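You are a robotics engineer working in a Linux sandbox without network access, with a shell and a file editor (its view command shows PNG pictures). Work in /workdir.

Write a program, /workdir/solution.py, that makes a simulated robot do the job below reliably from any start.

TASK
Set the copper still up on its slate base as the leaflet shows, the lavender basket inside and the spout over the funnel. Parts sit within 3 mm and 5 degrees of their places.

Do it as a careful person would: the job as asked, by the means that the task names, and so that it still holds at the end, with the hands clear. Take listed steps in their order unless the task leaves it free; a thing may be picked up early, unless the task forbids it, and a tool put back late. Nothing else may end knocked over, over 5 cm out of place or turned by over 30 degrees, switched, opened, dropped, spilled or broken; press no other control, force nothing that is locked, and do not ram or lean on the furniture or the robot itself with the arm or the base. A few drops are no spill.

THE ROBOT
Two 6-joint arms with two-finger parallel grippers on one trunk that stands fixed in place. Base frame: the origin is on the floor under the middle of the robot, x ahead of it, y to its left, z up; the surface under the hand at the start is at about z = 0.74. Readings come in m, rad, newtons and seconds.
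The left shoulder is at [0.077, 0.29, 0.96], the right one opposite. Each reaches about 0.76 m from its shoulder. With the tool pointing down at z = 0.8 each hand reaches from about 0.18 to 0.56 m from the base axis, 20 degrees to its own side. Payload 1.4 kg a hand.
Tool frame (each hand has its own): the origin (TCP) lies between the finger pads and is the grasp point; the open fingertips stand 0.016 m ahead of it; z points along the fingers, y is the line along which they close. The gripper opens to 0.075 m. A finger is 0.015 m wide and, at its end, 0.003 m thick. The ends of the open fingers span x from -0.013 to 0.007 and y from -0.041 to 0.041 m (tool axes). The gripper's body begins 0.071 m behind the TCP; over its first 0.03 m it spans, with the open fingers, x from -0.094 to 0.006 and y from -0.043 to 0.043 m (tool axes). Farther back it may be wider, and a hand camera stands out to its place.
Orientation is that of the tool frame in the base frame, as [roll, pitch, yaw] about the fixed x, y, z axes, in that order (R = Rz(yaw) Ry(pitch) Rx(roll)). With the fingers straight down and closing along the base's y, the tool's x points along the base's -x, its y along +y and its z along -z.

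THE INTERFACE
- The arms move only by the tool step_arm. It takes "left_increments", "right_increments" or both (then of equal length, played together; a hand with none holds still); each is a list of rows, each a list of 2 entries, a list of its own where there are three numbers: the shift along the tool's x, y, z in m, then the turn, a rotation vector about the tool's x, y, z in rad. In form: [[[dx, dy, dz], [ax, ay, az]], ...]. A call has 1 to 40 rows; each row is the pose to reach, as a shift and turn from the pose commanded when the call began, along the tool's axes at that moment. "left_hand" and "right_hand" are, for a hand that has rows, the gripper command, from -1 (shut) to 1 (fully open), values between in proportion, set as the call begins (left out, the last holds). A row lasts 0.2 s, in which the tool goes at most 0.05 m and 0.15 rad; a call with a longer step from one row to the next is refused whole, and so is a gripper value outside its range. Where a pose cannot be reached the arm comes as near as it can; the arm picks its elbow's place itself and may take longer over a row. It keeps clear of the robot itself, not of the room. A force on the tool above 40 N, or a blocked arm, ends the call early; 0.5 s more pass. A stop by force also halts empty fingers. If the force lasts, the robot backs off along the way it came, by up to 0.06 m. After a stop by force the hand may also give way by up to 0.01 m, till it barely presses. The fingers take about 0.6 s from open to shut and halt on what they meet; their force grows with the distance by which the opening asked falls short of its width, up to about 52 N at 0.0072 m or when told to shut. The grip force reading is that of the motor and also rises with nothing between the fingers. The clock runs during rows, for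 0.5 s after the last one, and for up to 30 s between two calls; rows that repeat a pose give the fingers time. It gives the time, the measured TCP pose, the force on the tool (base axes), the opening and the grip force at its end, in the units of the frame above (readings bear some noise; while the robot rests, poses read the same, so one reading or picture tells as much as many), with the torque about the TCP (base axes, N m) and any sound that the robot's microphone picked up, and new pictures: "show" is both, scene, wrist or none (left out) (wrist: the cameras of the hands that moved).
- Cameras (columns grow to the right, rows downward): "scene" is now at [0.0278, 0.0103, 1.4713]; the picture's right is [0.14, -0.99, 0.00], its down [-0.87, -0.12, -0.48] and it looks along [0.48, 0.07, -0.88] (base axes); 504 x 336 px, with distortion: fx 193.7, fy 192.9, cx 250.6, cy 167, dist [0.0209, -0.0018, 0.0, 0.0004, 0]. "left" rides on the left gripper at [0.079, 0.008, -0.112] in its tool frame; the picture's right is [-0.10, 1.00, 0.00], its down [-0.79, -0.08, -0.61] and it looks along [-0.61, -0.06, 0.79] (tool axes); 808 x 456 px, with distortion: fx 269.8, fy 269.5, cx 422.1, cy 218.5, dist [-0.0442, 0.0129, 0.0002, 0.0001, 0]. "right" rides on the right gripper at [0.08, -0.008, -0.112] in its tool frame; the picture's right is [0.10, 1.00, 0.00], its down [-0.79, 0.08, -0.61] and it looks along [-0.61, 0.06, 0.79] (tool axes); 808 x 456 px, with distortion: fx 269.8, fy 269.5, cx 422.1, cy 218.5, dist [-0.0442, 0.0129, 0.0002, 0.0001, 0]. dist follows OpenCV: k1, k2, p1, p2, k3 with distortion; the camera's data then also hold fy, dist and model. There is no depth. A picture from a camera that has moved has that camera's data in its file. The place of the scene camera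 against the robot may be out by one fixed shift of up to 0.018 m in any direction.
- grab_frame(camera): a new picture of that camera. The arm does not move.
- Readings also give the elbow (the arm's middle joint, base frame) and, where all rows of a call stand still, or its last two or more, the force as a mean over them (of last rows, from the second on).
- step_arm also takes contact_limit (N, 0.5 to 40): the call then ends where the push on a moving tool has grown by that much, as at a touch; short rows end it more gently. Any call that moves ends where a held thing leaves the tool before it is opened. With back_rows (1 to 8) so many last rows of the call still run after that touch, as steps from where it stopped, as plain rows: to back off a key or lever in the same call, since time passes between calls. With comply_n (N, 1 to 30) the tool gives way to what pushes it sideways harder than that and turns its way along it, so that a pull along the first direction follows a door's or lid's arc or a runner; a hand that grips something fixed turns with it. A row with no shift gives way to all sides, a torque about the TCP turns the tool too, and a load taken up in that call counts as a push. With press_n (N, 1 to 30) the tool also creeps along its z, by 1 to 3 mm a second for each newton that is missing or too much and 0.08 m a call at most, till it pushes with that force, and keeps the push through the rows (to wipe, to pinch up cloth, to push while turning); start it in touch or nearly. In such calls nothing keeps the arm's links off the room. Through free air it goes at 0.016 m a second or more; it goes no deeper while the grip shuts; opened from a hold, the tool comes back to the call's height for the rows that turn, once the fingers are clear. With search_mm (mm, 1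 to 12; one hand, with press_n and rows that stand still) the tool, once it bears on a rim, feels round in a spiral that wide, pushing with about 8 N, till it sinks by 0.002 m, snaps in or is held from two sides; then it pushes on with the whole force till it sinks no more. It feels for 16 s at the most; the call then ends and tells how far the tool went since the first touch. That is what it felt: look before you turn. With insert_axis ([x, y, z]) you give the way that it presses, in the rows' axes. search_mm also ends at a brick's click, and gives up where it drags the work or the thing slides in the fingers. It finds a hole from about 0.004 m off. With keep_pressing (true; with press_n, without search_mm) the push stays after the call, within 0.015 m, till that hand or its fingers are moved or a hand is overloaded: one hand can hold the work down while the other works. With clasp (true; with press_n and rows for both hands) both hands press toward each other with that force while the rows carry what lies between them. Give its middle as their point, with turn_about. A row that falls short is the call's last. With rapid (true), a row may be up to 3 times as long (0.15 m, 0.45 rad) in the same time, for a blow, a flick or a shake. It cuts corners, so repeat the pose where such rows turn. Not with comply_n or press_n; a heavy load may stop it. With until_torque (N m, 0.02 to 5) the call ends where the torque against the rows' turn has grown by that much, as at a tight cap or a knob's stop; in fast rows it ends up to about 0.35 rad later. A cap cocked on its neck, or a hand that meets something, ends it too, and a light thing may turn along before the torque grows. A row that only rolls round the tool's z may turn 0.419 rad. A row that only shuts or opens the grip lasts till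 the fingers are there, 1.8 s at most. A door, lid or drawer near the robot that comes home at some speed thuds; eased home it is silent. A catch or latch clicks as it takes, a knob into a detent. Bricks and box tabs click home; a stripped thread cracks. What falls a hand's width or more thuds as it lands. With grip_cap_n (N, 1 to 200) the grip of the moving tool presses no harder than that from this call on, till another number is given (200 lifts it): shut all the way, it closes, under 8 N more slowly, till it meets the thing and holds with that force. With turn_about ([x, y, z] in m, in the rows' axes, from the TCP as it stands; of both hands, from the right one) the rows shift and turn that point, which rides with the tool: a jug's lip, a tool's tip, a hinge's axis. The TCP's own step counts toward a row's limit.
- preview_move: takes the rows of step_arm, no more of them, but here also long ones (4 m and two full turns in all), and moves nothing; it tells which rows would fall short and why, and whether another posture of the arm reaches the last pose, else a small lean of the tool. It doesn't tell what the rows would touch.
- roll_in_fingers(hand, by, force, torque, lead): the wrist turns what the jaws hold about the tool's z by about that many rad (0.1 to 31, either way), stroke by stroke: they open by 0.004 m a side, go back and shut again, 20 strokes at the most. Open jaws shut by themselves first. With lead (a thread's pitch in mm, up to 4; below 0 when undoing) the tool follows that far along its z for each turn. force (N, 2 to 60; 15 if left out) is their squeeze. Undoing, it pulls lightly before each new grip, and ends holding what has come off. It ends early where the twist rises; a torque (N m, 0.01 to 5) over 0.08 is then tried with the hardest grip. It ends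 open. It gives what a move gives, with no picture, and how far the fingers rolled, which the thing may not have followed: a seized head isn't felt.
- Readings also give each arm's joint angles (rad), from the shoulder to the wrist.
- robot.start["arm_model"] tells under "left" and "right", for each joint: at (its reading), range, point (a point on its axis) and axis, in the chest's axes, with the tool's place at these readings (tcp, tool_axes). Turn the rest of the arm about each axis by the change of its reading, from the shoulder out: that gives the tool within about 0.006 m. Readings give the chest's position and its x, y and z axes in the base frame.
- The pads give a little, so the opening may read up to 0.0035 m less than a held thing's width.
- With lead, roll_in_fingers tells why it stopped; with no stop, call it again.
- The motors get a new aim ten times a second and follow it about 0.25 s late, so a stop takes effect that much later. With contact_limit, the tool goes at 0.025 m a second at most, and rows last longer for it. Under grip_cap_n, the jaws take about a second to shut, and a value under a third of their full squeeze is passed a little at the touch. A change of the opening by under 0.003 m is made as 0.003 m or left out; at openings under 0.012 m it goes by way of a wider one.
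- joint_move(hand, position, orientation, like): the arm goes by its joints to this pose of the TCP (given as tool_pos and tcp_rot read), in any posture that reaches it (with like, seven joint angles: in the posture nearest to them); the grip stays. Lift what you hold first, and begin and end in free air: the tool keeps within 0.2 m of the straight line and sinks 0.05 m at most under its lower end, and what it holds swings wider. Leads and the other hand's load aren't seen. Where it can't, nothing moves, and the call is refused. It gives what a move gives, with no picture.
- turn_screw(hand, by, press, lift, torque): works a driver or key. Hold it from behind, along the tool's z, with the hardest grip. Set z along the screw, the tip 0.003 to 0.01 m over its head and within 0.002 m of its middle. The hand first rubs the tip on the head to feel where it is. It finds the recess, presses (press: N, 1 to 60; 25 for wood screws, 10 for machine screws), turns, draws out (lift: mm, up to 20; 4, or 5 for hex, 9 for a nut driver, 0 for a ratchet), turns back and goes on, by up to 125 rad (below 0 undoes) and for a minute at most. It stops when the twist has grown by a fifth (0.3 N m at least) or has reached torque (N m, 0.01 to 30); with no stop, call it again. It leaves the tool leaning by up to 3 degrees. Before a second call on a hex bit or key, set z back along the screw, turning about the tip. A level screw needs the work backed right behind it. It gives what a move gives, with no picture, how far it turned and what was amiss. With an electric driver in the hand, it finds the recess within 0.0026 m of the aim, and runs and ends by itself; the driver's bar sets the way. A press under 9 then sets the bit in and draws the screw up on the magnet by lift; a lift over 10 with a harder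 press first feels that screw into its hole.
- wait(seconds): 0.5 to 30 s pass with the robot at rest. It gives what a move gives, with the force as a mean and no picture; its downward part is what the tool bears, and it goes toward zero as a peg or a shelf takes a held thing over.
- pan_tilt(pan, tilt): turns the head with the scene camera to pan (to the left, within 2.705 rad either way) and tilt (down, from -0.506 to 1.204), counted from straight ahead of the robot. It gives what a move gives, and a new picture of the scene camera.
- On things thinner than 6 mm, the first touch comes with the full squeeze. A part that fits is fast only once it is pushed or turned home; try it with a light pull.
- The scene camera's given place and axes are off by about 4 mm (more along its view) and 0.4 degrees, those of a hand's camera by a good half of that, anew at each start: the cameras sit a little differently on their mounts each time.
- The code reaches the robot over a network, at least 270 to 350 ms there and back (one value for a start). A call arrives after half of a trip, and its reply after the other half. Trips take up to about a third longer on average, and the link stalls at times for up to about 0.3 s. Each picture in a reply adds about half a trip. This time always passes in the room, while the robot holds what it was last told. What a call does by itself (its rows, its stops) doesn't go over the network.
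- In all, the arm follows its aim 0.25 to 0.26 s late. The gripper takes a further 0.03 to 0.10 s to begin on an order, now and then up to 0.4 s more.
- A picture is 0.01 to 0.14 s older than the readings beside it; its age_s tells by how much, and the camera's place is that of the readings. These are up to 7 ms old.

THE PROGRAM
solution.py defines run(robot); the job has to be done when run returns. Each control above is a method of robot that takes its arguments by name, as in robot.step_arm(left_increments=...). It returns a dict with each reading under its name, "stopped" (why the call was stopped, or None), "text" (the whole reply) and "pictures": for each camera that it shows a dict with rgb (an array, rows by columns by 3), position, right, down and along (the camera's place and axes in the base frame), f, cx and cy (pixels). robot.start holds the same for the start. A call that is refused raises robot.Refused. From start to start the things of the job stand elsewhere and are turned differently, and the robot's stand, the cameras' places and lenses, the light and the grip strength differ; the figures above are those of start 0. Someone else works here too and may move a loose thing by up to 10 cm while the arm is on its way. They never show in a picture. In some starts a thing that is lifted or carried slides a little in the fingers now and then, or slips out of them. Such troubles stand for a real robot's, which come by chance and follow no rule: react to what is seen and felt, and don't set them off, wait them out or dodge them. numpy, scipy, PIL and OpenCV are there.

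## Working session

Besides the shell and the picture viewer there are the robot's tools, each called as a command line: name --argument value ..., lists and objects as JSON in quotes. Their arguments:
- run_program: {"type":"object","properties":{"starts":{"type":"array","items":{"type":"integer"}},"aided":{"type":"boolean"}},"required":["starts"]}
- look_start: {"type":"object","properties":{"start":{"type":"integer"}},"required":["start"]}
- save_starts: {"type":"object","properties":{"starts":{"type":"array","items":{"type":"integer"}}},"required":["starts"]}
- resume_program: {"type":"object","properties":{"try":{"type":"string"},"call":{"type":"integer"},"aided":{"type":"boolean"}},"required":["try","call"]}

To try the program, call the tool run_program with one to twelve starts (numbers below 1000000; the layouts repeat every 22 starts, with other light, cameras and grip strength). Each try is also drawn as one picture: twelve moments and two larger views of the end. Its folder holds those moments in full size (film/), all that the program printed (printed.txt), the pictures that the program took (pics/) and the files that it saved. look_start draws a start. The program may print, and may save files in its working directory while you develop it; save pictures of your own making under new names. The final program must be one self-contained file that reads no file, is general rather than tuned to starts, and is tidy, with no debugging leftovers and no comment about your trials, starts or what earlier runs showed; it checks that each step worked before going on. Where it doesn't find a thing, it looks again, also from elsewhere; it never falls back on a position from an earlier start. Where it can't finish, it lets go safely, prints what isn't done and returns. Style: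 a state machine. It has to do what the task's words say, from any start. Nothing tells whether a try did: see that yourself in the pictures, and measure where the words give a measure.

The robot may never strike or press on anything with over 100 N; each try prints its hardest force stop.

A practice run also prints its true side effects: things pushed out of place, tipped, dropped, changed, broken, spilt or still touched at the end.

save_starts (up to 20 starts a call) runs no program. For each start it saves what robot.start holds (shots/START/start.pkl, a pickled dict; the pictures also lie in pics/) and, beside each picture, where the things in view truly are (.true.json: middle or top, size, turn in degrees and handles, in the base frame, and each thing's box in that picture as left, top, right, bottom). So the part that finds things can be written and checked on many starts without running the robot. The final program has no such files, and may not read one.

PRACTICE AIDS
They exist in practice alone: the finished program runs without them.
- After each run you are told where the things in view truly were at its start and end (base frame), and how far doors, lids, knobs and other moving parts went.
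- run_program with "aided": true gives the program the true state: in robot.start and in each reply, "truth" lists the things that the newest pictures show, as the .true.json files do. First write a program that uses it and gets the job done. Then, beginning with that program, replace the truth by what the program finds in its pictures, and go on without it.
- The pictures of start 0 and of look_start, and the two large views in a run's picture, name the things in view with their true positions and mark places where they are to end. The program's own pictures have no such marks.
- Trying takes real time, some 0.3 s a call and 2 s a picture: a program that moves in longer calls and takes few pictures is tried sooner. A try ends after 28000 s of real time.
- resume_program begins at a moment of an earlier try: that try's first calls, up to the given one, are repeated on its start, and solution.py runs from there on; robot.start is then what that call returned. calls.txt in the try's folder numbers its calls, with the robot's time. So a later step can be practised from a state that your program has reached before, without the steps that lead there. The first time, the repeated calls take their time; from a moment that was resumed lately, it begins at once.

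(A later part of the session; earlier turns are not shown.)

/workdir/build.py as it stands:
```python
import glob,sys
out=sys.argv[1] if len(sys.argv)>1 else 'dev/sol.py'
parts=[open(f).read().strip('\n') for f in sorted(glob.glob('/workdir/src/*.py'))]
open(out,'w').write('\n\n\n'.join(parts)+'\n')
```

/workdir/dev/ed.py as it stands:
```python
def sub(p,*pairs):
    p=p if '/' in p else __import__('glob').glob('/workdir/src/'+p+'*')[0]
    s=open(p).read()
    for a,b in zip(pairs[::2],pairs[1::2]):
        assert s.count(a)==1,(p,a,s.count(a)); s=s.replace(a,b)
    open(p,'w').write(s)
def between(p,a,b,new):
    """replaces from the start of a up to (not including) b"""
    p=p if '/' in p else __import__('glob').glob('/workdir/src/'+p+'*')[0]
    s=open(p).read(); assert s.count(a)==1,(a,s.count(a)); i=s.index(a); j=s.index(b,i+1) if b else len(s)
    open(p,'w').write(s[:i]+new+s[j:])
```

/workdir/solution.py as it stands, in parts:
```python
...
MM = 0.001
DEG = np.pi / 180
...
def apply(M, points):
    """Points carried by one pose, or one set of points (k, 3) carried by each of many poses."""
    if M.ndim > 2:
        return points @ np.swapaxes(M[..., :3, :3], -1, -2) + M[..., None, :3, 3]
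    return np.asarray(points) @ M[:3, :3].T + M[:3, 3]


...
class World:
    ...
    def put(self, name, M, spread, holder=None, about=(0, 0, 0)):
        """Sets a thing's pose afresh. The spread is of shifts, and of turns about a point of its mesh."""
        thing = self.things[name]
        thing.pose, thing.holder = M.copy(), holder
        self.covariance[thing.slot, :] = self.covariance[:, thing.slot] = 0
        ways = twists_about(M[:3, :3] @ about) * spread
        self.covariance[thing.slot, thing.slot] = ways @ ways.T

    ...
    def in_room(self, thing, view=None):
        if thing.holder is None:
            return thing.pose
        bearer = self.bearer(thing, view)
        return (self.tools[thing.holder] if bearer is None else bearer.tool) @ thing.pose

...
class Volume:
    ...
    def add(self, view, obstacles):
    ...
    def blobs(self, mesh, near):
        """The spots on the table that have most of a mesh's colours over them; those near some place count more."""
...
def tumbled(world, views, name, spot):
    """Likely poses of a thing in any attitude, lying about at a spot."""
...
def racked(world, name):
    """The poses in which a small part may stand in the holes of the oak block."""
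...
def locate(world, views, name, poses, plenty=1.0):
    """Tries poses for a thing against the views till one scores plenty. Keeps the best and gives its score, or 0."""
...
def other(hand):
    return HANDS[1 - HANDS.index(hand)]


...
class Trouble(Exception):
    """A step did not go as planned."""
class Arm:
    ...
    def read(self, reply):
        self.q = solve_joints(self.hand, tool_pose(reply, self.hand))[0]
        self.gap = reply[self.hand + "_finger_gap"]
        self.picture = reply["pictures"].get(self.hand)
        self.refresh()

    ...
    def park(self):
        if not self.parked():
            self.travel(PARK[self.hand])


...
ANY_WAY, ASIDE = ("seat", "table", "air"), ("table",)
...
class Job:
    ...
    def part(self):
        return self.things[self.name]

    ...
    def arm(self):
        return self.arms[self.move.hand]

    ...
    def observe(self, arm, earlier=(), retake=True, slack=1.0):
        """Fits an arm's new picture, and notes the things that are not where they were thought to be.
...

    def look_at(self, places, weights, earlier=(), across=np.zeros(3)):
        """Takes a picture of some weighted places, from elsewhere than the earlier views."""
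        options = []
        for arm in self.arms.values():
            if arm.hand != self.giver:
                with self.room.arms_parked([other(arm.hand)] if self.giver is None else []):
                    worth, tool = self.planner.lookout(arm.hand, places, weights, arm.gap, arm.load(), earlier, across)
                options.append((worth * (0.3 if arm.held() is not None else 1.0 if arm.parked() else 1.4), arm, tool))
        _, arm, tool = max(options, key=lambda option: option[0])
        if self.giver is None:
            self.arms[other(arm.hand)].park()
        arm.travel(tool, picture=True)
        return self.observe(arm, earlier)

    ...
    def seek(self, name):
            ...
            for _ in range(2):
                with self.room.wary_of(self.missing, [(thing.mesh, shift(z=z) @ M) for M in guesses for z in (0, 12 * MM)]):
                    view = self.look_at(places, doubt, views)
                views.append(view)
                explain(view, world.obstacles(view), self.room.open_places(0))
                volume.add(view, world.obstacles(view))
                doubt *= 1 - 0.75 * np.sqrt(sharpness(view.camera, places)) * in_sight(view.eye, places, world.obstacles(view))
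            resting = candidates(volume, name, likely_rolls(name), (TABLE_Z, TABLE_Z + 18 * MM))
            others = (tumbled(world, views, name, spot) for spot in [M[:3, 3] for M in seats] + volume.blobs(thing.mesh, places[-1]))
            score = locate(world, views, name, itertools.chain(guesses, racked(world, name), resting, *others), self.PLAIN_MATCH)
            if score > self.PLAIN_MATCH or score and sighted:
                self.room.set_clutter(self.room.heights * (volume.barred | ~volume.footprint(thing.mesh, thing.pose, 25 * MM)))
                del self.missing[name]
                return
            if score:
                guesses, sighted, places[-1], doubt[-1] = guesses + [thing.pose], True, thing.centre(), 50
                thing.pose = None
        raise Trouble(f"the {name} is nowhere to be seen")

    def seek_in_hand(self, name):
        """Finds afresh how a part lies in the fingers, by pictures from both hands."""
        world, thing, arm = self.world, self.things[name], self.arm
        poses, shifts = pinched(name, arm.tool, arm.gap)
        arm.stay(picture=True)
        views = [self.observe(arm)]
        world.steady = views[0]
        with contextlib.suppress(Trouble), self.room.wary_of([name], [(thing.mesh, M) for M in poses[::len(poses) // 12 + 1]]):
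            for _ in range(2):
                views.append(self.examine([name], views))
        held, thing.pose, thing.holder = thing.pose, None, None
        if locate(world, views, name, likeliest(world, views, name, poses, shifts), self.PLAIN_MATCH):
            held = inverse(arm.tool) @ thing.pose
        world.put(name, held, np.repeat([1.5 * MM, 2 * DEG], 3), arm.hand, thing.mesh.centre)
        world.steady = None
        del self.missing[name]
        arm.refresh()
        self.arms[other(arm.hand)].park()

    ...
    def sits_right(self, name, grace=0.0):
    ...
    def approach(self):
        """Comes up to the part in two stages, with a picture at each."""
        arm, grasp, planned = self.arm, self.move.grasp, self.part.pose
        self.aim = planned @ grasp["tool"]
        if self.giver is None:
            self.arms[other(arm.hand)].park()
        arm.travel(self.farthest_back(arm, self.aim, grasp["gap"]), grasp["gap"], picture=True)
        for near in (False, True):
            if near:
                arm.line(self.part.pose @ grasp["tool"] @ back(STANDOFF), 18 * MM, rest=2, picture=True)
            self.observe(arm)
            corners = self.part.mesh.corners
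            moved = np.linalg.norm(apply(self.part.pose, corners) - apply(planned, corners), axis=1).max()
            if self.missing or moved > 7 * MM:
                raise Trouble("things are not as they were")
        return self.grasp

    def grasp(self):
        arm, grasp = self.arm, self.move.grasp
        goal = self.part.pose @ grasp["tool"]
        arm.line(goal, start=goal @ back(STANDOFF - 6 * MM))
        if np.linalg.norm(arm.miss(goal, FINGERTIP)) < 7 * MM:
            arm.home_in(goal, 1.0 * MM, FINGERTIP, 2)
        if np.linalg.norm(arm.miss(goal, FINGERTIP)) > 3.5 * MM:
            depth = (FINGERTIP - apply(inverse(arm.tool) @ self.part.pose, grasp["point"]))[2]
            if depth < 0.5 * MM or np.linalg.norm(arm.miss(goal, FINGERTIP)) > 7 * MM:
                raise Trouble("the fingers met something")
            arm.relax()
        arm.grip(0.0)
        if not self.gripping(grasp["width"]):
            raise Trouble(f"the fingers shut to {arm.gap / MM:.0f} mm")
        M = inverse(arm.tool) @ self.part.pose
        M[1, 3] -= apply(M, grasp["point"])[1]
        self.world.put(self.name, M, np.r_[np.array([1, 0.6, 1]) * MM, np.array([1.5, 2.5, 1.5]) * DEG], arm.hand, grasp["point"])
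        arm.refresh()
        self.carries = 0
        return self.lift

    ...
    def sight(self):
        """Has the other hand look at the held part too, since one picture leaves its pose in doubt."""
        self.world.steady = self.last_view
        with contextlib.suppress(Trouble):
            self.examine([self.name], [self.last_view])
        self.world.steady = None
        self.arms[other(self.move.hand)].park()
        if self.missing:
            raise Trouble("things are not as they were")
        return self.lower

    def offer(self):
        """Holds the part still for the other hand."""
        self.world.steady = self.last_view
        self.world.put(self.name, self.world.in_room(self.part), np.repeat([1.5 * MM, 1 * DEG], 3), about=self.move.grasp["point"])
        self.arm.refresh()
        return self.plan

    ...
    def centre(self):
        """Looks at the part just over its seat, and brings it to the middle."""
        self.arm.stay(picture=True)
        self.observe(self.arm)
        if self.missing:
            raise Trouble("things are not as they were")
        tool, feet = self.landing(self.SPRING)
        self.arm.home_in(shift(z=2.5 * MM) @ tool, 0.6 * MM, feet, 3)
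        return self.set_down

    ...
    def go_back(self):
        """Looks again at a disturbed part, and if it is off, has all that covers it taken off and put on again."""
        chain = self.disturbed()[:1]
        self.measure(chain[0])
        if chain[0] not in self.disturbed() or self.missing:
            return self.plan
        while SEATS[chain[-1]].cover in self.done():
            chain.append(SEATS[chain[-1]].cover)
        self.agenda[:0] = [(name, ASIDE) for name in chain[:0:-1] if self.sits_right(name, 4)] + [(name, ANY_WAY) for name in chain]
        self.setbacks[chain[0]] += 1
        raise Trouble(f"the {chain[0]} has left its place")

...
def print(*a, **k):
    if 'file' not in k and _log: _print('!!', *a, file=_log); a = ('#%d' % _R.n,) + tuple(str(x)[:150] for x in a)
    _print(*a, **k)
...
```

run_program --starts '[148,149,150,151,152,153,154,155,156]' --aided true

```text
start 148: the program ran to its end; ended at 747 s after 294 calls; force stops 0; side effects: none; picture: runs/033_start148/film.png
truly, at the start (base frame, m): slate still base middle [0.326, -0.011, 0.753], turned 89.0 degrees; spirit burner middle [0.466, -0.007, 0.762], turned -111.0 degrees; wide iron stand middle [0.31, 0.322, 0.77], turned -179.0 degrees; copper boiler middle [0.645, 0.354, 0.778], turned 120.0 degrees; lavender basket middle [0.288, 0.204, 0.769], turned 20.0 degrees; onion dome middle [0.482, 0.138, 0.781], turned 174.0 degrees; small glass flask middle [0.394, -0.307, 0.768], turned 91.0 degrees; enamel funnel middle [0.215, 0.004, 0.757], turned -152.0 degrees; tall iron stand middle [0.273, -0.387, 0.785], turned -128.0 degrees; cooling pot middle [0.491, -0.35, 0.785], turned 94.0 degrees; swan neck pipe middle [0.448, -0.229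, 0.786], turned 179.0 degrees; thermometer middle [0.481, -0.14, 0.749], turned -89.0 degrees; drilled oak block middle [0.381, -0.228, 0.762], turned 179.0 degrees; leaflet middle [0.664, -0.071, 0.873], turned -91.0 degrees
truly, at the end (base frame, m): slate still base middle [0.326, -0.011, 0.753], turned 89.0 degrees; spirit burner middle [0.325, -0.105, 0.78], turned -142.0 degrees; wide iron stand middle [0.324, -0.104, 0.788], turned 89.0 degrees; copper boiler middle [0.325, -0.105, 0.848], turned 59.0 degrees; onion dome middle [0.324, -0.104, 0.913], turned 144.0 degrees; small glass flask middle [0.327, 0.108, 0.786], turned 151.0 degrees; enamel funnel middle [0.327, 0.108, 0.817], turned -123.0 degrees; tall iron stand middle [0.327, 0.036, 0.803], turned -91.0 degrees; cooling pot middle [0.327, 0.053, 0.885], turned 89.0 degrees; swan neck pipe middle [0.325, -0.034, 0.956], turned 89.0 degrees; thermometer middle [0.324, -0.103, 1.012], turned 123.0 degrees; address label middle [0.26, 0.51, 0.815], turned -90.0 degrees; label feeder middle [0.286, 0.51, 0.777], turned -90.0 degrees; drilled oak block middle [0.381, -0.228, 0.762], turned 179.0 degrees; brown carton right bottom flap middle [0.238, 0.7, 0.744], turned to -0.0 degrees (shut 90.0, open 0.0); brown carton back bottom flap middle [0.234, 0.735, 0.751], turned to 0.0 degrees (shut 90.0, open 0.0)
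truly, parts that move: brown carton back bottom flap turns from 90 (shut) to 0 (open) degrees: 0 at the start, 0 to 0 on the way, 0 at the end; brown carton right bottom flap turns from 90 (shut) to 0 (open) degrees: -0 at the start, -0 to -0 on the way, -0 at the end; brown carton right top flap turns from 90 (shut) to 0 (open) degrees: -0 at the start, -0 to -0 on the way, -0 at the end; brown carton right wall turns from 90 (shut) to 0 (open) degrees: 2 at the start, 2 to 2 on the way, 2 at the end; brown carton back wall turns from 90 (shut) to 0 (open) degrees: 178 at the start, 178 to 178 on the way, 178 at the end
#27 burner: the left arm was halted: stopped in row 9 (left hand): the held thing left the tool; the commanded pose is now the measured one
#293 The still is set up.
TRUE over 2.6mm/3deg:

start 149: the program ran to its end; ended at 733 s after 292 calls; force stops 0; side effects: none; picture: runs/033_start149/film.png
truly, at the start (base frame, m): slate still base middle [0.416, 0.011, 0.753], turned -88.0 degrees; spirit burner middle [0.288, 0.207, 0.762], turned -180.0 degrees; wide iron stand middle [0.318, 0.362, 0.77], turned 25.0 degrees; copper boiler middle [0.495, 0.264, 0.778], turned 11.0 degrees; lavender basket middle [0.357, 0.244, 0.769], turned -89.0 degrees; onion dome middle [0.559, -0.04, 0.781], turned -176.0 degrees; small glass flask middle [0.463, -0.352, 0.768], turned 29.0 degrees; enamel funnel middle [0.304, -0.025, 0.757], turned -178.0 degrees; tall iron stand middle [0.3, -0.337, 0.785], turned -97.0 degrees; cooling pot middle [0.583, -0.339, 0.785], turned -98.0 degrees; swan neck pipe middle [0.465, -0.197, 0.777], turned 173.0 degrees; thermometer middle [0.236, 0.06, 0.749], turned -55.0 degrees; drilled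 oak block middle [0.431, -0.225, 0.762], turned 179.0 degrees; leaflet middle [0.726, 0.008, 0.873], turned -92.0 degrees; address label middle [0.31, 0.51, 0.815], turned -90.0 degrees
truly, at the end (base frame, m): slate still base middle [0.416, 0.011, 0.753], turned -88.0 degrees; spirit burner middle [0.412, 0.104, 0.78], turned -138.0 degrees; wide iron stand middle [0.412, 0.102, 0.788], turned 2.0 degrees; copper boiler middle [0.413, 0.102, 0.848], turned -21.0 degrees; onion dome middle [0.414, 0.103, 0.913], turned -151.0 degrees; small glass flask middle [0.42, -0.109, 0.786], turned 61.0 degrees; enamel funnel middle [0.42, -0.109, 0.817], turned 154.0 degrees; tall iron stand middle [0.418, -0.038, 0.803], turned -88.0 degrees; cooling pot middle [0.418, -0.054, 0.885], turned -88.0 degrees; swan neck pipe middle [0.415, 0.032, 0.956], turned -88.0 degrees; thermometer middle [0.414, 0.103, 1.012], turned 163.0 degrees; address label middle [0.31, 0.51, 0.815], turned -90.0 degrees; label feeder middle [0.336, 0.51, 0.777], turned -90.0 degrees; drilled oak block middle [0.431, -0.225, 0.762], turned 179.0 degrees; brown carton right bottom flap middle [0.288, 0.7, 0.744], turned to -0.0 degrees (shut 90.0, open 0.0); brown carton back bottom flap middle [0.284, 0.735, 0.751], turned to 0.0 degrees (shut 90.0, open 0.0)
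truly, parts that move: brown carton back bottom flap turns from 90 (shut) to 0 (open) degrees: 0 at the start, 0 to 0 on the way, 0 at the end; brown carton right bottom flap turns from 90 (shut) to 0 (open) degrees: -0 at the start, -0 to -0 on the way, -0 at the end; brown carton right top flap turns from 90 (shut) to 0 (open) degrees: -0 at the start, -0 to -0 on the way, -0 at the end; brown carton right wall turns from 90 (shut) to 0 (open) degrees: 2 at the start, 2 to 2 on the way, 2 at the end; brown carton back wall turns from 90 (shut) to 0 (open) degrees: 178 at the start, 178 to 178 on the way, 178 at the end
#27 burner: the left arm was halted: stopped in row 5 (left hand): the held thing left the tool; the commanded pose is now the measured one
#291 The still is set up.
TRUE over 2.6mm/3deg:

start 150: the program ran to its end; ended at 830 s after 302 calls; force stops 0; side effects: none; picture: runs/033_start150/film.png
truly, at the start (base frame, m): slate still base middle [0.386, -0.025, 0.753], turned 38.0 degrees; spirit burner middle [0.234, 0.218, 0.762], turned -96.0 degrees; wide iron stand middle [0.351, 0.318, 0.77], turned 13.0 degrees; copper boiler middle [0.565, 0.36, 0.778], turned -147.0 degrees; lavender basket middle [0.345, 0.188, 0.769], turned -137.0 degrees; onion dome middle [0.506, 0.197, 0.781], turned -73.0 degrees; small glass flask middle [0.37, -0.314, 0.768], turned 171.0 degrees; enamel funnel middle [0.178, -0.155, 0.757], turned 91.0 degrees; tall iron stand middle [0.238, -0.325, 0.785], turned -13.0 degrees; cooling pot middle [0.522, -0.32, 0.785], turned -5.0 degrees; swan neck pipe middle [0.435, -0.222, 0.786], turned 180.0 degrees; thermometer middle [0.189, -0.231, 0.749], turned 1.0 degrees; drilled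 oak block middle [0.368, -0.222, 0.762], turned -180.0 degrees; leaflet middle [0.678, 0.038, 0.873], turned -89.0 degrees
truly, at the end (base frame, m): slate still base middle [0.386, -0.025, 0.753], turned 38.0 degrees; spirit burner middle [0.313, -0.082, 0.78], turned -133.0 degrees; wide iron stand middle [0.313, -0.083, 0.788], turned -52.0 degrees; copper boiler middle [0.313, -0.083, 0.848], turned 146.0 degrees; onion dome middle [0.313, -0.083, 0.913], turned -111.0 degrees; small glass flask middle [0.48, 0.049, 0.786], turned 180.0 degrees; enamel funnel middle [0.48, 0.049, 0.817], turned 83.0 degrees; tall iron stand middle [0.424, 0.004, 0.803], turned 38.0 degrees; cooling pot middle [0.436, 0.016, 0.885], turned 38.0 degrees; swan neck pipe middle [0.368, -0.039, 0.956], turned 39.0 degrees; thermometer middle [0.313, -0.083, 1.012], turned 134.0 degrees; address label middle [0.26, 0.51, 0.815], turned -90.0 degrees; label feeder middle [0.286, 0.51, 0.777], turned -90.0 degrees; drilled oak block middle [0.368, -0.221, 0.762], turned 180.0 degrees; brown carton right bottom flap middle [0.238, 0.7, 0.744], turned to -0.0 degrees (shut 90.0, open 0.0); brown carton back bottom flap middle [0.234, 0.735, 0.751], turned to 0.0 degrees (shut 90.0, open 0.0)
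truly, parts that move: brown carton back bottom flap turns from 90 (shut) to 0 (open) degrees: 0 at the start, 0 to 0 on the way, 0 at the end; brown carton right bottom flap turns from 90 (shut) to 0 (open) degrees: -0 at the start, -0 to -0 on the way, -0 at the end; brown carton right top flap turns from 90 (shut) to 0 (open) degrees: -0 at the start, -0 to -0 on the way, -0 at the end; brown carton right wall turns from 90 (shut) to 0 (open) degrees: 2 at the start, 2 to 2 on the way, 2 at the end
#186 tall stand: the right arm was halted: stopped in row 8 (right hand): the held thing left the tool; the commanded pose is now the measured one
#301 The still is set up.
TRUE over 2.6mm/3deg:

start 151: the program ran to its end; ended at 633 s after 257 calls; force stops 0; side effects: none; picture: runs/033_start151/film.png
truly, at the start (base frame, m): slate still base middle [0.45, -0.007, 0.753], turned -89.0 degrees; spirit burner middle [0.338, 0.205, 0.762], turned -36.0 degrees; wide iron stand middle [0.384, 0.343, 0.77], turned -91.0 degrees; copper boiler middle [0.545, 0.288, 0.778], turned 101.0 degrees; lavender basket middle [0.609, 0.168, 0.769], turned 129.0 degrees; onion dome middle [0.585, 0.058, 0.781], turned 1.0 degrees; small glass flask middle [0.325, -0.161, 0.768], turned -42.0 degrees; enamel funnel middle [0.323, -0.238, 0.763], turned -89.0 degrees; tall iron stand middle [0.388, -0.334, 0.785], turned 95.0 degrees; cooling pot middle [0.702, -0.25, 0.785], turned 0.0 degrees; swan neck pipe middle [0.616, -0.092, 0.75], turned 105.0 degrees; thermometer middle [0.319, -0.067, 0.749], turned -135.0 degrees; drilled oak block middle [0.455, -0.237, 0.762], turned -179.0 degrees; address label middle [0.36, 0.51, 0.815], turned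 -90.0 degrees; label feeder middle [0.386, 0.51, 0.777], turned -90.0 degrees
truly, at the end (base frame, m): slate still base middle [0.45, -0.007, 0.753], turned -89.0 degrees; spirit burner middle [0.447, 0.085, 0.78], turned -50.0 degrees; wide iron stand middle [0.448, 0.086, 0.788], turned -88.0 degrees; copper boiler middle [0.448, 0.085, 0.848], turned 73.0 degrees; onion dome middle [0.447, 0.084, 0.913], turned 8.0 degrees; small glass flask middle [0.453, -0.127, 0.786], turned -40.0 degrees; enamel funnel middle [0.453, -0.127, 0.817], turned -87.0 degrees; tall iron stand middle [0.451, -0.055, 0.803], turned 92.0 degrees; cooling pot middle [0.451, -0.072, 0.885], turned -88.0 degrees; swan neck pipe middle [0.449, 0.014, 0.956], turned -89.0 degrees; thermometer middle [0.449, 0.085, 1.012], turned 111.0 degrees; address label middle [0.36, 0.51, 0.815], turned -90.0 degrees; label feeder middle [0.386, 0.51, 0.777], turned -90.0 degrees; drilled oak block middle [0.455, -0.237, 0.762], turned -179.0 degrees; brown carton right bottom flap middle [0.338, 0.7, 0.744], turned to -0.0 degrees (shut 90.0, open 0.0); brown carton back bottom flap middle [0.334, 0.735, 0.751], turned to 0.0 degrees (shut 90.0, open 0.0)
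truly, parts that move: brown carton back wall turns from 90 (shut) to 0 (open) degrees: 178 at the start, 178 to 178 on the way, 178 at the end; brown carton right bottom flap turns from 90 (shut) to 0 (open) degrees: -0 at the start, -0 to -0 on the way, -0 at the end; brown carton right top flap turns from 90 (shut) to 0 (open) degrees: -0 at the start, -0 to -0 on the way, -0 at the end; brown carton right wall turns from 90 (shut) to 0 (open) degrees: 2 at the start, 2 to 2 on the way, 2 at the end; brown carton back bottom flap turns from 90 (shut) to 0 (open) degrees: 0 at the start, 0 to 0 on the way, 0 at the end
#256 The still is set up.
TRUE over 2.6mm/3deg:

start 152: the program ran to its end; ended at 753 s after 276 calls; force stops 0; side effects: none; picture: runs/033_start152/film.png
truly, at the start (base frame, m): slate still base middle [0.34, 0.04, 0.753], turned -92.0 degrees; spirit burner middle [0.37, 0.252, 0.762], turned 62.0 degrees; wide iron stand middle [0.275, 0.391, 0.77], turned 25.0 degrees; copper boiler middle [0.562, 0.419, 0.778], turned 14.0 degrees; lavender basket middle [0.404, 0.374, 0.769], turned -125.0 degrees; onion dome middle [0.494, 0.172, 0.781], turned -78.0 degrees; small glass flask middle [0.342, -0.296, 0.768], turned -3.0 degrees; enamel funnel middle [0.209, 0.079, 0.757], turned -12.0 degrees; tall iron stand middle [0.241, -0.278, 0.785], turned -90.0 degrees; cooling pot middle [0.529, -0.275, 0.785], turned 13.0 degrees; swan neck pipe middle [0.492, -0.013, 0.75], turned -76.0 degrees; thermometer middle [0.208, 0.004, 0.749], turned -168.0 degrees; drilled oak block middle [0.368, -0.172, 0.762], turned -180.0 degrees; leaflet middle [0.675, 0.05, 0.873], turned -89.0 degrees
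truly, at the end (base frame, m): slate still base middle [0.34, 0.04, 0.753], turned -92.0 degrees; spirit burner middle [0.343, 0.131, 0.78], turned 45.0 degrees; wide iron stand middle [0.343, 0.131, 0.788], turned -2.0 degrees; copper boiler middle [0.345, 0.131, 0.848], turned -34.0 degrees; onion dome middle [0.343, 0.131, 0.913], turned -94.0 degrees; small glass flask middle [0.336, -0.08, 0.786], turned 40.0 degrees; enamel funnel middle [0.335, -0.08, 0.817], turned 75.0 degrees; tall iron stand middle [0.338, -0.009, 0.803], turned -92.0 degrees; cooling pot middle [0.338, -0.026, 0.885], turned -92.0 degrees; swan neck pipe middle [0.341, 0.061, 0.956], turned -92.0 degrees; thermometer middle [0.343, 0.131, 1.012], turned 92.0 degrees; address label middle [0.26, 0.56, 0.815], turned -90.0 degrees; label feeder middle [0.286, 0.56, 0.777], turned -90.0 degrees; drilled oak block middle [0.368, -0.172, 0.762], turned -180.0 degrees; brown carton back bottom flap middle [0.234, 0.785, 0.751], turned to 0.0 degrees (shut 90.0, open 0.0); brown carton back wall middle [0.323, 0.785, 0.751], turned to 178.0 degrees (shut 90.0, open 0.0)
truly, parts that move: brown carton back bottom flap turns from 90 (shut) to 0 (open) degrees: 0 at the start, 0 to 0 on the way, 0 at the end; brown carton right bottom flap turns from 90 (shut) to 0 (open) degrees: -0 at the start, -0 to -0 on the way, -0 at the end; brown carton right top flap turns from 90 (shut) to 0 (open) degrees: -0 at the start, -0 to -0 on the way, -0 at the end; brown carton right wall turns from 90 (shut) to 0 (open) degrees: 2 at the start, 2 to 2 on the way, 2 at the end; brown carton back wall turns from 90 (shut) to 0 (open) degrees: 178 at the start, 178 to 178 on the way, 178 at the end; brown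 carton back top flap turns from 90 (shut) to 0 (open) degrees: 0 at the start, 0 to 0 on the way, 0 at the end
#214 pipe: things are not as they were
#275 The still is set up.
TRUE over 2.6mm/3deg:

start 153: the program ran to its end; ended at 740 s after 292 calls; force stops 0; side effects: none; picture: runs/033_start153/film.png
truly, at the start (base frame, m): slate still base middle [0.512, 0.06, 0.753], turned -91.0 degrees; spirit burner middle [0.431, 0.279, 0.762], turned 22.0 degrees; wide iron stand middle [0.454, 0.409, 0.77], turned 9.0 degrees; copper boiler middle [0.637, 0.411, 0.778], turned -16.0 degrees; lavender basket middle [0.365, 0.192, 0.769], turned 42.0 degrees; onion dome middle [0.648, 0.277, 0.781], turned 86.0 degrees; small glass flask middle [0.551, -0.293, 0.768], turned 37.0 degrees; enamel funnel middle [0.401, 0.005, 0.757], turned 94.0 degrees; tall iron stand middle [0.396, -0.278, 0.785], turned -94.0 degrees; swan neck pipe middle [0.655, 0.051, 0.75], turned 92.0 degrees; thermometer middle [0.364, -0.099, 0.749], turned -96.0 degrees; drilled oak block middle [0.518, -0.172, 0.762], turned -180.0 degrees
truly, at the end (base frame, m): slate still base middle [0.512, 0.06, 0.753], turned -91.0 degrees; spirit burner middle [0.512, 0.152, 0.78], turned 7.0 degrees; wide iron stand middle [0.513, 0.153, 0.788], turned -1.0 degrees; copper boiler middle [0.514, 0.152, 0.848], turned -48.0 degrees; onion dome middle [0.513, 0.152, 0.913], turned 68.0 degrees; small glass flask middle [0.51, -0.059, 0.786], turned 67.0 degrees; enamel funnel middle [0.509, -0.059, 0.817], turned 79.0 degrees; tall iron stand middle [0.51, 0.011, 0.803], turned -91.0 degrees; cooling pot middle [0.51, -0.005, 0.885], turned -90.0 degrees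; swan neck pipe middle [0.512, 0.082, 0.956], turned -91.0 degrees; thermometer middle [0.513, 0.153, 1.012], turned 91.0 degrees; address label middle [0.41, 0.56, 0.815], turned -90.0 degrees; label feeder middle [0.436, 0.56, 0.777], turned -90.0 degrees; drilled oak block middle [0.518, -0.172, 0.762], turned -180.0 degrees
truly, parts that move: brown carton right bottom flap turns from 90 (shut) to 0 (open) degrees: -0 at the start, -0 to -0 on the way, -0 at the end; brown carton right wall turns from 90 (shut) to 0 (open) degrees: 2 at the start, 2 to 2 on the way, 2 at the end; brown carton right top flap turns from 90 (shut) to 0 (open) degrees: -0 at the start, -0 to -0 on the way, -0 at the end; brown carton back wall turns from 90 (shut) to 0 (open) degrees: 178 at the start, 178 to 178 on the way, 178 at the end; brown carton back bottom flap turns from 90 (shut) to 0 (open) degrees: 0 at the start, 0 to 0 on the way, 0 at the end
#291 The still is set up.
TRUE over 2.6mm/3deg:

start 154: the program ran to its end; ended at 688 s after 297 calls; force stops 0; side effects: none; picture: runs/033_start154/film.png
truly, at the start (base frame, m): slate still base middle [0.45, 0.047, 0.753], turned 171.0 degrees; spirit burner middle [0.36, 0.202, 0.762], turned 77.0 degrees; wide iron stand middle [0.415, 0.466, 0.77], turned 68.0 degrees; copper boiler middle [0.576, 0.381, 0.778], turned -153.0 degrees; lavender basket middle [0.36, 0.326, 0.769], turned -141.0 degrees; onion dome middle [0.488, 0.221, 0.781], turned -79.0 degrees; small glass flask middle [0.4, -0.231, 0.768], turned 108.0 degrees; enamel funnel middle [0.31, -0.106, 0.763], turned -88.0 degrees; tall iron stand middle [0.315, -0.215, 0.785], turned -92.0 degrees; cooling pot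 middle [0.626, -0.247, 0.785], turned 143.0 degrees; swan neck pipe middle [0.51, -0.101, 0.786], turned -178.0 degrees; thermometer middle [0.463, -0.171, 0.749], turned -91.0 degrees; drilled oak block middle [0.442, -0.103, 0.762], turned -178.0 degrees
truly, at the end (base frame, m): slate still base middle [0.45, 0.047, 0.753], turned 171.0 degrees; spirit burner middle [0.541, 0.032, 0.78], turned 97.0 degrees; wide iron stand middle [0.54, 0.031, 0.788], turned -9.0 degrees; copper boiler middle [0.54, 0.032, 0.848], turned 168.0 degrees; onion dome middle [0.541, 0.031, 0.913], turned -105.0 degrees; small glass flask middle [0.332, 0.068, 0.786], turned 144.0 degrees; enamel funnel middle [0.331, 0.067, 0.817], turned -69.0 degrees; tall iron stand middle [0.403, 0.054, 0.803], turned -99.0 degrees; cooling pot middle [0.387, 0.058, 0.885], turned 171.0 degrees; swan neck pipe middle [0.472, 0.044, 0.956], turned 170.0 degrees; thermometer middle [0.541, 0.033, 1.012], turned 130.0 degrees; address label middle [0.36, 0.61, 0.815], turned -90.0 degrees; label feeder middle [0.386, 0.61, 0.777], turned -90.0 degrees; drilled oak block middle [0.442, -0.103, 0.762], turned -178.0 degrees
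truly, parts that move: brown carton right bottom flap turns from 90 (shut) to 0 (open) degrees: -0 at the start, -0 to -0 on the way, -0 at the end; brown carton right top flap turns from 90 (shut) to 0 (open) degrees: -0 at the start, -0 to -0 on the way, -0 at the end; brown carton back bottom flap turns from 90 (shut) to 0 (open) degrees: 0 at the start, 0 to 0 on the way, 0 at the end
#107 basket: it is caught on the rim of its seat
#296 The still is set up.
TRUE over 2.6mm/3deg:

start 155: the program ran to its end; ended at 605 s after 252 calls; force stops 0; side effects: none; picture: runs/033_start155/film.png
truly, at the start (base frame, m): slate still base middle [0.349, -0.001, 0.753], turned 117.0 degrees; spirit burner middle [0.304, 0.238, 0.762], turned -112.0 degrees; wide iron stand middle [0.367, 0.354, 0.77], turned 86.0 degrees; copper boiler middle [0.585, 0.331, 0.778], turned 120.0 degrees; lavender basket middle [0.444, 0.218, 0.769], turned -2.0 degrees; onion dome middle [0.542, 0.178, 0.781], turned -86.0 degrees; small glass flask middle [0.362, -0.314, 0.768], turned 178.0 degrees; enamel funnel middle [0.238, -0.253, 0.757], turned 169.0 degrees; tall iron stand middle [0.266, -0.352, 0.785], turned -89.0 degrees; cooling pot middle [0.486, -0.338, 0.785], turned 3.0 degrees; swan neck pipe middle [0.485, -0.222, 0.786], turned 180.0 degrees; thermometer middle [0.458, -0.261, 0.749], turned 79.0 degrees; drilled oak block middle [0.418, -0.222, 0.762], turned -180.0 degrees; leaflet middle [0.715, -0.009, 0.873], turned -87.0 degrees; address label middle [0.31, 0.51, 0.815], turned -90.0 degrees
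truly, at the end (base frame, m): slate still base middle [0.349, -0.001, 0.753], turned 117.0 degrees; spirit burner middle [0.391, -0.082, 0.78], turned -144.0 degrees; wide iron stand middle [0.392, -0.083, 0.788], turned 27.0 degrees; copper boiler middle [0.391, -0.083, 0.848], turned 73.0 degrees; onion dome middle [0.39, -0.083, 0.913], turned -119.0 degrees; small glass flask middle [0.294, 0.104, 0.786], turned -140.0 degrees; enamel funnel middle [0.293, 0.104, 0.817], turned -88.0 degrees; tall iron stand middle [0.327, 0.041, 0.803], turned -63.0 degrees; cooling pot middle [0.32, 0.056, 0.885], turned 117.0 degrees; swan neck pipe middle [0.359, -0.02, 0.956], turned 117.0 degrees; thermometer middle [0.391, -0.083, 1.012], turned 159.0 degrees; address label middle [0.31, 0.51, 0.815], turned -90.0 degrees; label feeder middle [0.336, 0.51, 0.777], turned -90.0 degrees; drilled oak block middle [0.418, -0.222, 0.762], turned -180.0 degrees; brown carton right bottom flap middle [0.288, 0.7, 0.744], turned to -0.0 degrees (shut 90.0, open 0.0); brown carton back bottom flap middle [0.284, 0.735, 0.751], turned to 0.0 degrees (shut 90.0, open 0.0)
truly, parts that move: brown carton back bottom flap turns from 90 (shut) to 0 (open) degrees: 0 at the start, 0 to 0 on the way, 0 at the end; brown carton right bottom flap turns from 90 (shut) to 0 (open) degrees: -0 at the start, -0 to -0 on the way, -0 at the end; brown carton right top flap turns from 90 (shut) to 0 (open) degrees: -0 at the start, -0 to -0 on the way, -0 at the end
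#251 The still is set up.
TRUE over 2.6mm/3deg:

start 156: the program ran to its end; ended at 659 s after 279 calls; force stops 0; side effects: none; picture: runs/033_start156/film.png
truly, at the start (base frame, m): slate still base middle [0.461, 0.097, 0.753], turned 176.0 degrees; spirit burner middle [0.431, 0.246, 0.762], turned 106.0 degrees; wide iron stand middle [0.344, 0.465, 0.77], turned 113.0 degrees; copper boiler middle [0.569, 0.44, 0.778], turned 174.0 degrees; lavender basket middle [0.406, 0.339, 0.769], turned -51.0 degrees; onion dome middle [0.555, 0.286, 0.781], turned -48.0 degrees; small glass flask middle [0.489, -0.21, 0.768], turned -86.0 degrees; enamel funnel middle [0.293, -0.068, 0.757], turned -118.0 degrees; tall iron stand middle [0.364, -0.168, 0.785], turned -91.0 degrees; cooling pot middle [0.601, -0.166, 0.785], turned -15.0 degrees; swan neck pipe middle [0.538, -0.053, 0.786], turned -177.0 degrees; thermometer middle [0.277, -0.217, 0.749], turned 17.0 degrees; address label middle [0.36, 0.66, 0.815], turned -90.0 degrees; label feeder middle [0.386, 0.66, 0.777], turned -90.0 degrees; brown carton right bottom flap middle [0.338, 0.85, 0.744], turned to -0.0 degrees (shut 90.0, open 0.0)
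truly, at the end (base frame, m): slate still base middle [0.461, 0.097, 0.753], turned 176.0 degrees; spirit burner middle [0.553, 0.091, 0.78], turned 88.0 degrees; wide iron stand middle [0.552, 0.09, 0.788], turned 86.0 degrees; copper boiler middle [0.553, 0.09, 0.848], turned 140.0 degrees; onion dome middle [0.553, 0.091, 0.913], turned -69.0 degrees; small glass flask middle [0.342, 0.104, 0.786], turned -45.0 degrees; enamel funnel middle [0.342, 0.104, 0.817], turned -92.0 degrees; tall iron stand middle [0.414, 0.099, 0.803], turned -94.0 degrees; cooling pot middle [0.396, 0.101, 0.885], turned 177.0 degrees; swan neck pipe middle [0.484, 0.096, 0.956], turned 176.0 degrees; thermometer middle [0.554, 0.092, 1.012], turned 158.0 degrees; address label middle [0.36, 0.66, 0.815], turned -90.0 degrees; label feeder middle [0.386, 0.66, 0.777], turned -90.0 degrees; drilled oak block middle [0.471, -0.057, 0.762], turned -177.0 degrees
truly, parts that move: brown carton right bottom flap turns from 90 (shut) to 0 (open) degrees: -0 at the start, -0 to -0 on the way, -0 at the end
#278 The still is set up.
TRUE over 2.6mm/3deg:
```

```bash
cd /workdir && python build.py solution.py && wc solution.py && awk 'length>130{print FILENAME": "FNR": "length}' solution.py; awk 'length>120' solution.py | wc -l; python -m pyflakes solution.py 2>&1 | head -3; python - <<'E'
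import ast,re,collections
src=open('/workdir/solution.py').read(); tree=ast.parse(src)
words=collections.Counter(re.findall(r'[A-Za-z_]\w*',src))
names=set()
for n in ast.walk(tree):
    if isinstance(n,(ast.FunctionDef,ast.ClassDef)): names.add(n.name)
    elif isinstance(n,ast.Name) and isinstance(n.ctx,ast.Store): names.add(n.id)
    elif isinstance(n,ast.Attribute) and isinstance(n.ctx,ast.Store): names.add(n.attr)
    elif isinstance(n,ast.arg): names.add(n.arg)
print('used once:',[n for n in names if words[n]<2])
for f in ast.walk(tree):
    if isinstance(f,ast.FunctionDef):
        loads={n.id for n in ast.walk(f) if isinstance(n,ast.Name) and isinstance(n.ctx,ast.Load)}
        st={n.id for n in ast.walk(f) if isinstance(n,ast.Name) and isinstance(n.ctx,ast.Store)}|{a.arg for a in f.args.args}
        u=st-loads-{'_','self'}
        if u: print(f.name,u)
E
grep -n -i "truth\|trial\|start [0-9]\|debug\|open(" solution.py; cat src/20_mesh.py
```

```text
  2589  16526 136344 solution.py
solution.py: 2198: 133
solution.py: 2435: 131
solution.py: 2519: 132
52
python3.13: No module named pyflakes
used once: ['__len__', '__call__']
peaks {'score'}
# ---------------------------------------------------------------- meshes

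def lathe(*profile, sides=48, at=np.eye(4)):
    """A turned solid. Rows are r, z in mm, anticlockwise, and the stuff from there on."""
    rz = np.array([row[:2] for row in profile], float) * MM
    a = np.arange(sides) * 2 * np.pi / sides
    grid = np.stack([rz[:, :1] * np.cos(a), rz[:, :1] * np.sin(a), rz[:, 1:] + 0 * a], -1)
    stuffs = []
    for row in profile[:-1]:
        stuffs.append(row[2] if len(row) > 2 else stuffs[-1])
    return apply(at, grid), stuffs


def loft(rings, stuff, at=np.eye(4)):
    """A solid through rings of points (mm), closed at both ends."""
    rings = np.array(rings, float) * MM
    ends = [np.broadcast_to(ring.mean(0), (1,) + ring.shape) for ring in (rings[0], rings[-1])]
    return apply(at, np.concatenate([ends[0], rings, ends[1]])), [stuff] * (len(rings) + 1)


def box(low, high, stuff, at=np.eye(4)):
    corners = ((low[0], low[1]), (high[0], low[1]), (high[0], high[1]), (low[0], high[1]))
    return loft([[(x, y, z) for x, y in corners] for z in (low[2], high[2])], stuff, at)


def bent_tube(start, corner, end, bend, radius, stuff, sides=20):
    """A tube in the x-z plane with one rounded corner; all in mm."""
    start, corner, end = (np.array([x, 0, z], float) for x, z in (start, corner, end))
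    a, b = corner + bend * unit(start - corner), corner + bend * unit(end - corner)
    t = np.linspace(0, 1, 5)[:, None]
    path = np.vstack([start, (1 - t) ** 2 * a + 2 * t * (1 - t) * corner + t * t * b, end])
    step = unit(np.diff(path, axis=0))
    across = np.cross(Y, unit(np.vstack([step[:1], step[:-1] + step[1:], step[-1:]])))
    angle = np.arange(sides)[:, None] * 2 * np.pi / sides
    return loft(path[:, None] + radius * (across[:, None] * np.cos(angle) + Y * np.sin(angle)), stuff)


class Field:
    """Tells the distance from any points to the nearest of a fixed set."""

    def __init__(self, points, cell, border):
        self.points, self.cell, self.low = np.float32(points), cell, np.float32(points.min(0) - border)
        index = np.full(np.ceil((points.max(0) + border - self.low) / cell).astype(int) + 1, -1, np.int32)
        index[tuple(np.round((points - self.low) / cell).astype(int).T)] = np.arange(len(points))
        self.nearest = index[tuple(ndimage.distance_transform_edt(index < 0, return_distances=False, return_indices=True))]

    def __call__(self, points):
        at = np.clip(((points - self.low) / self.cell + 0.5).astype(int), 0, np.array(self.nearest.shape) - 1)
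        return np.linalg.norm(points - self.points[self.nearest[at[..., 0], at[..., 1], at[..., 2]]], axis=-1)


class Mesh:
    """Quads and their edges: gives the outline seen from a point, and what a ray meets."""

    def __init__(self, *pieces):
        quads, edges, faces, stuffs, turned = [], [], [], [], []
        for grid, bands in pieces:
            rows, sides = grid.shape[:2]
            beside = np.roll(grid, -1, 1)
            ids = len(stuffs) + np.arange((rows - 1) * sides).reshape(rows - 1, sides)
            quads.append(np.stack([grid[:-1], beside[:-1], beside[1:], grid[1:]], 2))
            stuffs += [stuff for stuff in bands for _ in range(sides)]
            turned += [sides > 8 and np.ptp(np.linalg.norm(grid[..., :2], axis=2), axis=1).max() < 1e-6] * ids.size
            edges += [np.stack([grid[1:-1], beside[1:-1]], 2), np.stack([grid[:-1], grid[1:]], 2)]
            faces += [np.stack([ids[:-1], ids[1:]], -1), np.stack([np.roll(ids, 1, 1), ids], -1)]
            if np.allclose(grid[0], grid[-1]):
                edges.append(np.stack([grid[0], beside[0]], 1))
                faces.append(np.stack([ids[-1], ids[0]], -1))
        self.quads = np.concatenate([a.reshape(-1, 4, 3) for a in quads])
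        self.edges = np.concatenate([a.reshape(-1, 2, 3) for a in edges])
        self.faces = np.concatenate([a.reshape(-1, 2) for a in faces])
        self.stuff, self.round = np.array(stuffs), np.array(turned)
        cross = np.cross(self.quads[:, 2] - self.quads[:, 0], self.quads[:, 3] - self.quads[:, 1])
        self.area, self.normal = np.linalg.norm(cross, axis=1) / 2, unit(cross * 1e6)
        self.middle = self.quads.mean(1)
        a, b = self.faces.T
        self.crease = ((self.normal[a] * self.normal[b]).sum(1) < 0.6) | (self.stuff[a] != self.stuff[b])
        self.crease &= (self.stuff[a] != "inside") | (self.stuff[b] != "inside")
        self.corners = np.unique(self.quads.reshape(-1, 3).round(5), axis=0)
        self.centre = (self.corners.min(0) + self.corners.max(0)) / 2
        self.radius = np.linalg.norm(self.corners - self.centre, axis=1).max()
        self.mass_centre = self.area @ self.middle / self.area.sum()

    def surface(self, spacing):
        """Points all over the faces, about so far apart."""
        sides = np.linalg.norm(self.quads - np.roll(self.quads, -1, 1), axis=2)
        counts = np.ceil(np.maximum(sides[:, :2], sides[:, 2:]) / spacing).astype(int) + 1
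        points = []
        for m, n in np.unique(counts, axis=0):
            a, b, c, d = self.quads[(counts == (m, n)).all(1)].transpose(1, 0, 2)
            u, v = np.linspace(0, 1, m)[:, None, None, None], np.linspace(0, 1, n)[:, None, None]
            points.append(((a + u * (b - a)) * (1 - v) + (d + u * (c - d)) * v).reshape(-1, 3))
        points = np.concatenate(points)
        return points[np.unique(np.round(points / spacing), axis=0, return_index=True)[1]]

    def distance(self):
        return Field(self.surface(1.4 * MM), 2 * MM, 24 * MM)

    def spheres(self):
        """A rough cover of the faces: rows of x, y, z and radius."""
        points = self.surface(max(np.sqrt(self.area.sum() / 110), 7 * MM))
        return np.column_stack([points, np.full(len(points), 2 * MM)])

    def tops(self, M, xy):
        """Seen from above at the pose M: the height at each place (nan beside the mesh), and the stuff there."""
        eye, points = M[:3, 3] + 20 * Z, np.column_stack([xy, np.full(len(xy), M[2, 3])])
        share, face = self.cast(apply(inverse(M), eye), apply(inverse(M), points))
        return np.where(np.isfinite(share), eye[2] - 20 * share, np.nan), self.stuff[face]

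    def cast(self, eye, points):
        """For rays from eye through points: share of the way at which a face is met, and that face."""
        share, face = np.full(len(points), np.inf), np.zeros(len(points), int)
        way, to_centre = points - eye, self.centre - eye
        near = np.flatnonzero(to_centre @ to_centre - (unit(way) @ to_centre) ** 2 < self.radius ** 2)
        if not len(near):
            return share, face
        height = ((self.middle - eye) * self.normal).sum(1)
        front = np.flatnonzero(height < 0)
        quads = self.quads[front] - eye
        sides = np.cross(quads, np.roll(quads, -1, 1)).astype(np.float32)
        rays = way[near].astype(np.float32)
        within = rays @ sides[:, 0].T <= 0
        for k in (1, 2, 3):
            within &= rays @ sides[:, k].T <= 0
        i, j = np.nonzero(within)
        i, j = near[i], front[j]
        t = height[j] / np.minimum((way[i] * self.normal[j]).sum(1), -1e-12)
        order = np.argsort(-t)
        share[i[order]], face[i[order]] = t[order], j[order]
        return share, face

    def outline(self, eye, spacing):
        """Visible points on rims and creases, a given angle apart: points, outward normals,
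        whether each is a rim, and the face that it bounds."""
        a, b = (((eye - self.middle) * self.normal).sum(1) > 0)[self.faces.T]
        chosen = np.flatnonzero((a != b) | (a & self.crease))
        ends = self.edges[chosen]
        ray = ends.mean(1) - eye
        distance = np.linalg.norm(ray, axis=1)
        normal = np.cross(ends[:, 1] - ends[:, 0], ray) / distance[:, None] ** 2
        span = np.linalg.norm(normal, axis=1)
        run = np.cumsum(span)
        at = np.arange(spacing / 2, run[-1], spacing)
        k = np.searchsorted(run, at)
        points = ends[k, 1] + ((run[k] - at) / span[k])[:, None] * (ends[k, 0] - ends[k, 1])
        edge, normal = chosen[k], unit(normal[k])
        face = np.where(a[edge], self.faces[edge, 0], self.faces[edge, 1])
        normal *= np.where(((points - self.middle[face]) * normal).sum(1) < 0, -1, 1)[:, None]
        seen = self.cast(eye, points + 0.2 * MM * normal)[0] > 1 - 1.2 * MM / distance[k]
        return points[seen], normal[seen], (a != b)[edge[seen]], face[seen]
```

```bash
cd /workdir && cat > tmp/e.py <<'E'
from ed import *
sub('80','''            others = (tumbled(world, views, name, spot) for spot in [M[:3, 3] for M in seats] + volume.blobs(thing.mesh, places[-1]))
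            score = locate(world, views, name, itertools.chain(guesses, racked(world, name), resting, *others), self.PLAIN_MATCH)
''','''            spots = [M[:3, 3] for M in seats] + volume.blobs(thing.mesh, places[-1])
            poses = itertools.chain(guesses, racked(world, name), resting, *(tumbled(world, views, name, at) for at in spots))
            score = locate(world, views, name, poses, self.PLAIN_MATCH)
''',
'''        self.world.put(self.name, M, np.r_[np.array([1, 0.6, 1]) * MM, np.array([1.5, 2.5, 1.5]) * DEG], arm.hand, grasp["point"])
''','''        spread = np.array([1, 0.6, 1, 1.5, 2.5, 1.5]) * np.repeat([MM, DEG], 3)
        self.world.put(self.name, M, spread, arm.hand, grasp["point"])
''',
'''        self.world.put(self.name, self.world.in_room(self.part), np.repeat([1.5 * MM, 1 * DEG], 3), about=self.move.grasp["point"])
''','''        spread = np.repeat([1.5 * MM, 1 * DEG], 3)
        self.world.put(self.name, self.world.in_room(self.part), spread, about=self.move.grasp["point"])
''',
'''        self.agenda[:0] = [(name, ASIDE) for name in chain[:0:-1] if self.sits_right(name, 4)] + [(name, ANY_WAY) for name in chain]
''','''        covers = [name for name in chain[:0:-1] if self.sits_right(name, 4)]
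        self.agenda[:0] = [(name, ASIDE) for name in covers] + [(name, ANY_WAY) for name in chain]
''',
'''            self.observe(arm)
            if self.missing:
                raise Trouble("things are not as they were")
''','''            self.observe(arm)
            self.require_all_found()
''',
'''        self.arms[other(self.move.hand)].park()
        if self.missing:
            raise Trouble("things are not as they were")
''','''        self.arms[other(self.move.hand)].park()
        self.require_all_found()
''',
'''        self.observe(self.arm)
        if self.missing:
            raise Trouble("things are not as they were")
''','''        self.observe(self.arm)
        self.require_all_found()
''',
'''            corners = self.part.mesh.corners
            moved = np.linalg.norm(apply(self.part.pose, corners) - apply(planned, corners), axis=1).max()
            if self.missing or moved > 7 * MM:
                raise Trouble("things are not as they were")
''','''            self.require_all_found()
            corners = self.part.mesh.corners
            if np.linalg.norm(apply(self.part.pose, corners) - apply(planned, corners), axis=1).max() > 7 * MM:
                raise Trouble("it has been moved")
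''',
'''    def look_at(self,''','''    def require_all_found(self):
        if self.missing:
            raise Trouble("not where it was: " + ", ".join(self.missing))

    def look_at(self,''')
E
./py tmp/e.py && python build.py solution.py && awk 'length>130{print FILENAME": "FNR": "length}' solution.py; ./fk 4:1:0.15:0.15 20:2:0.1:0.15 2>&1 | cut -c1-300; python build.py solution.py; tail -5 solution.py; cp -r src tmp/src_v26
```

```text
4:1:0.15:0.15 206 calls 50s moved to [0.4  0.46] !not where it was: wide stand moved to [0.44 0.47] !not where it was: wide stand funn:r10 !dropped at [0.37 0.  ] roll 96 ther:r8 !The still is set up.
20:2:0.1:0.15 224 calls 76s !dropped at [0.29 0.29] roll 0 ther:lT18 moved to [ 0.53 -0.29] !not where it was: pot pipe:rA12 !The still is set up.
    return yaw if name in ROUND else period * np.round(yaw / period)


def run(robot):
    Job(robot).run()
```

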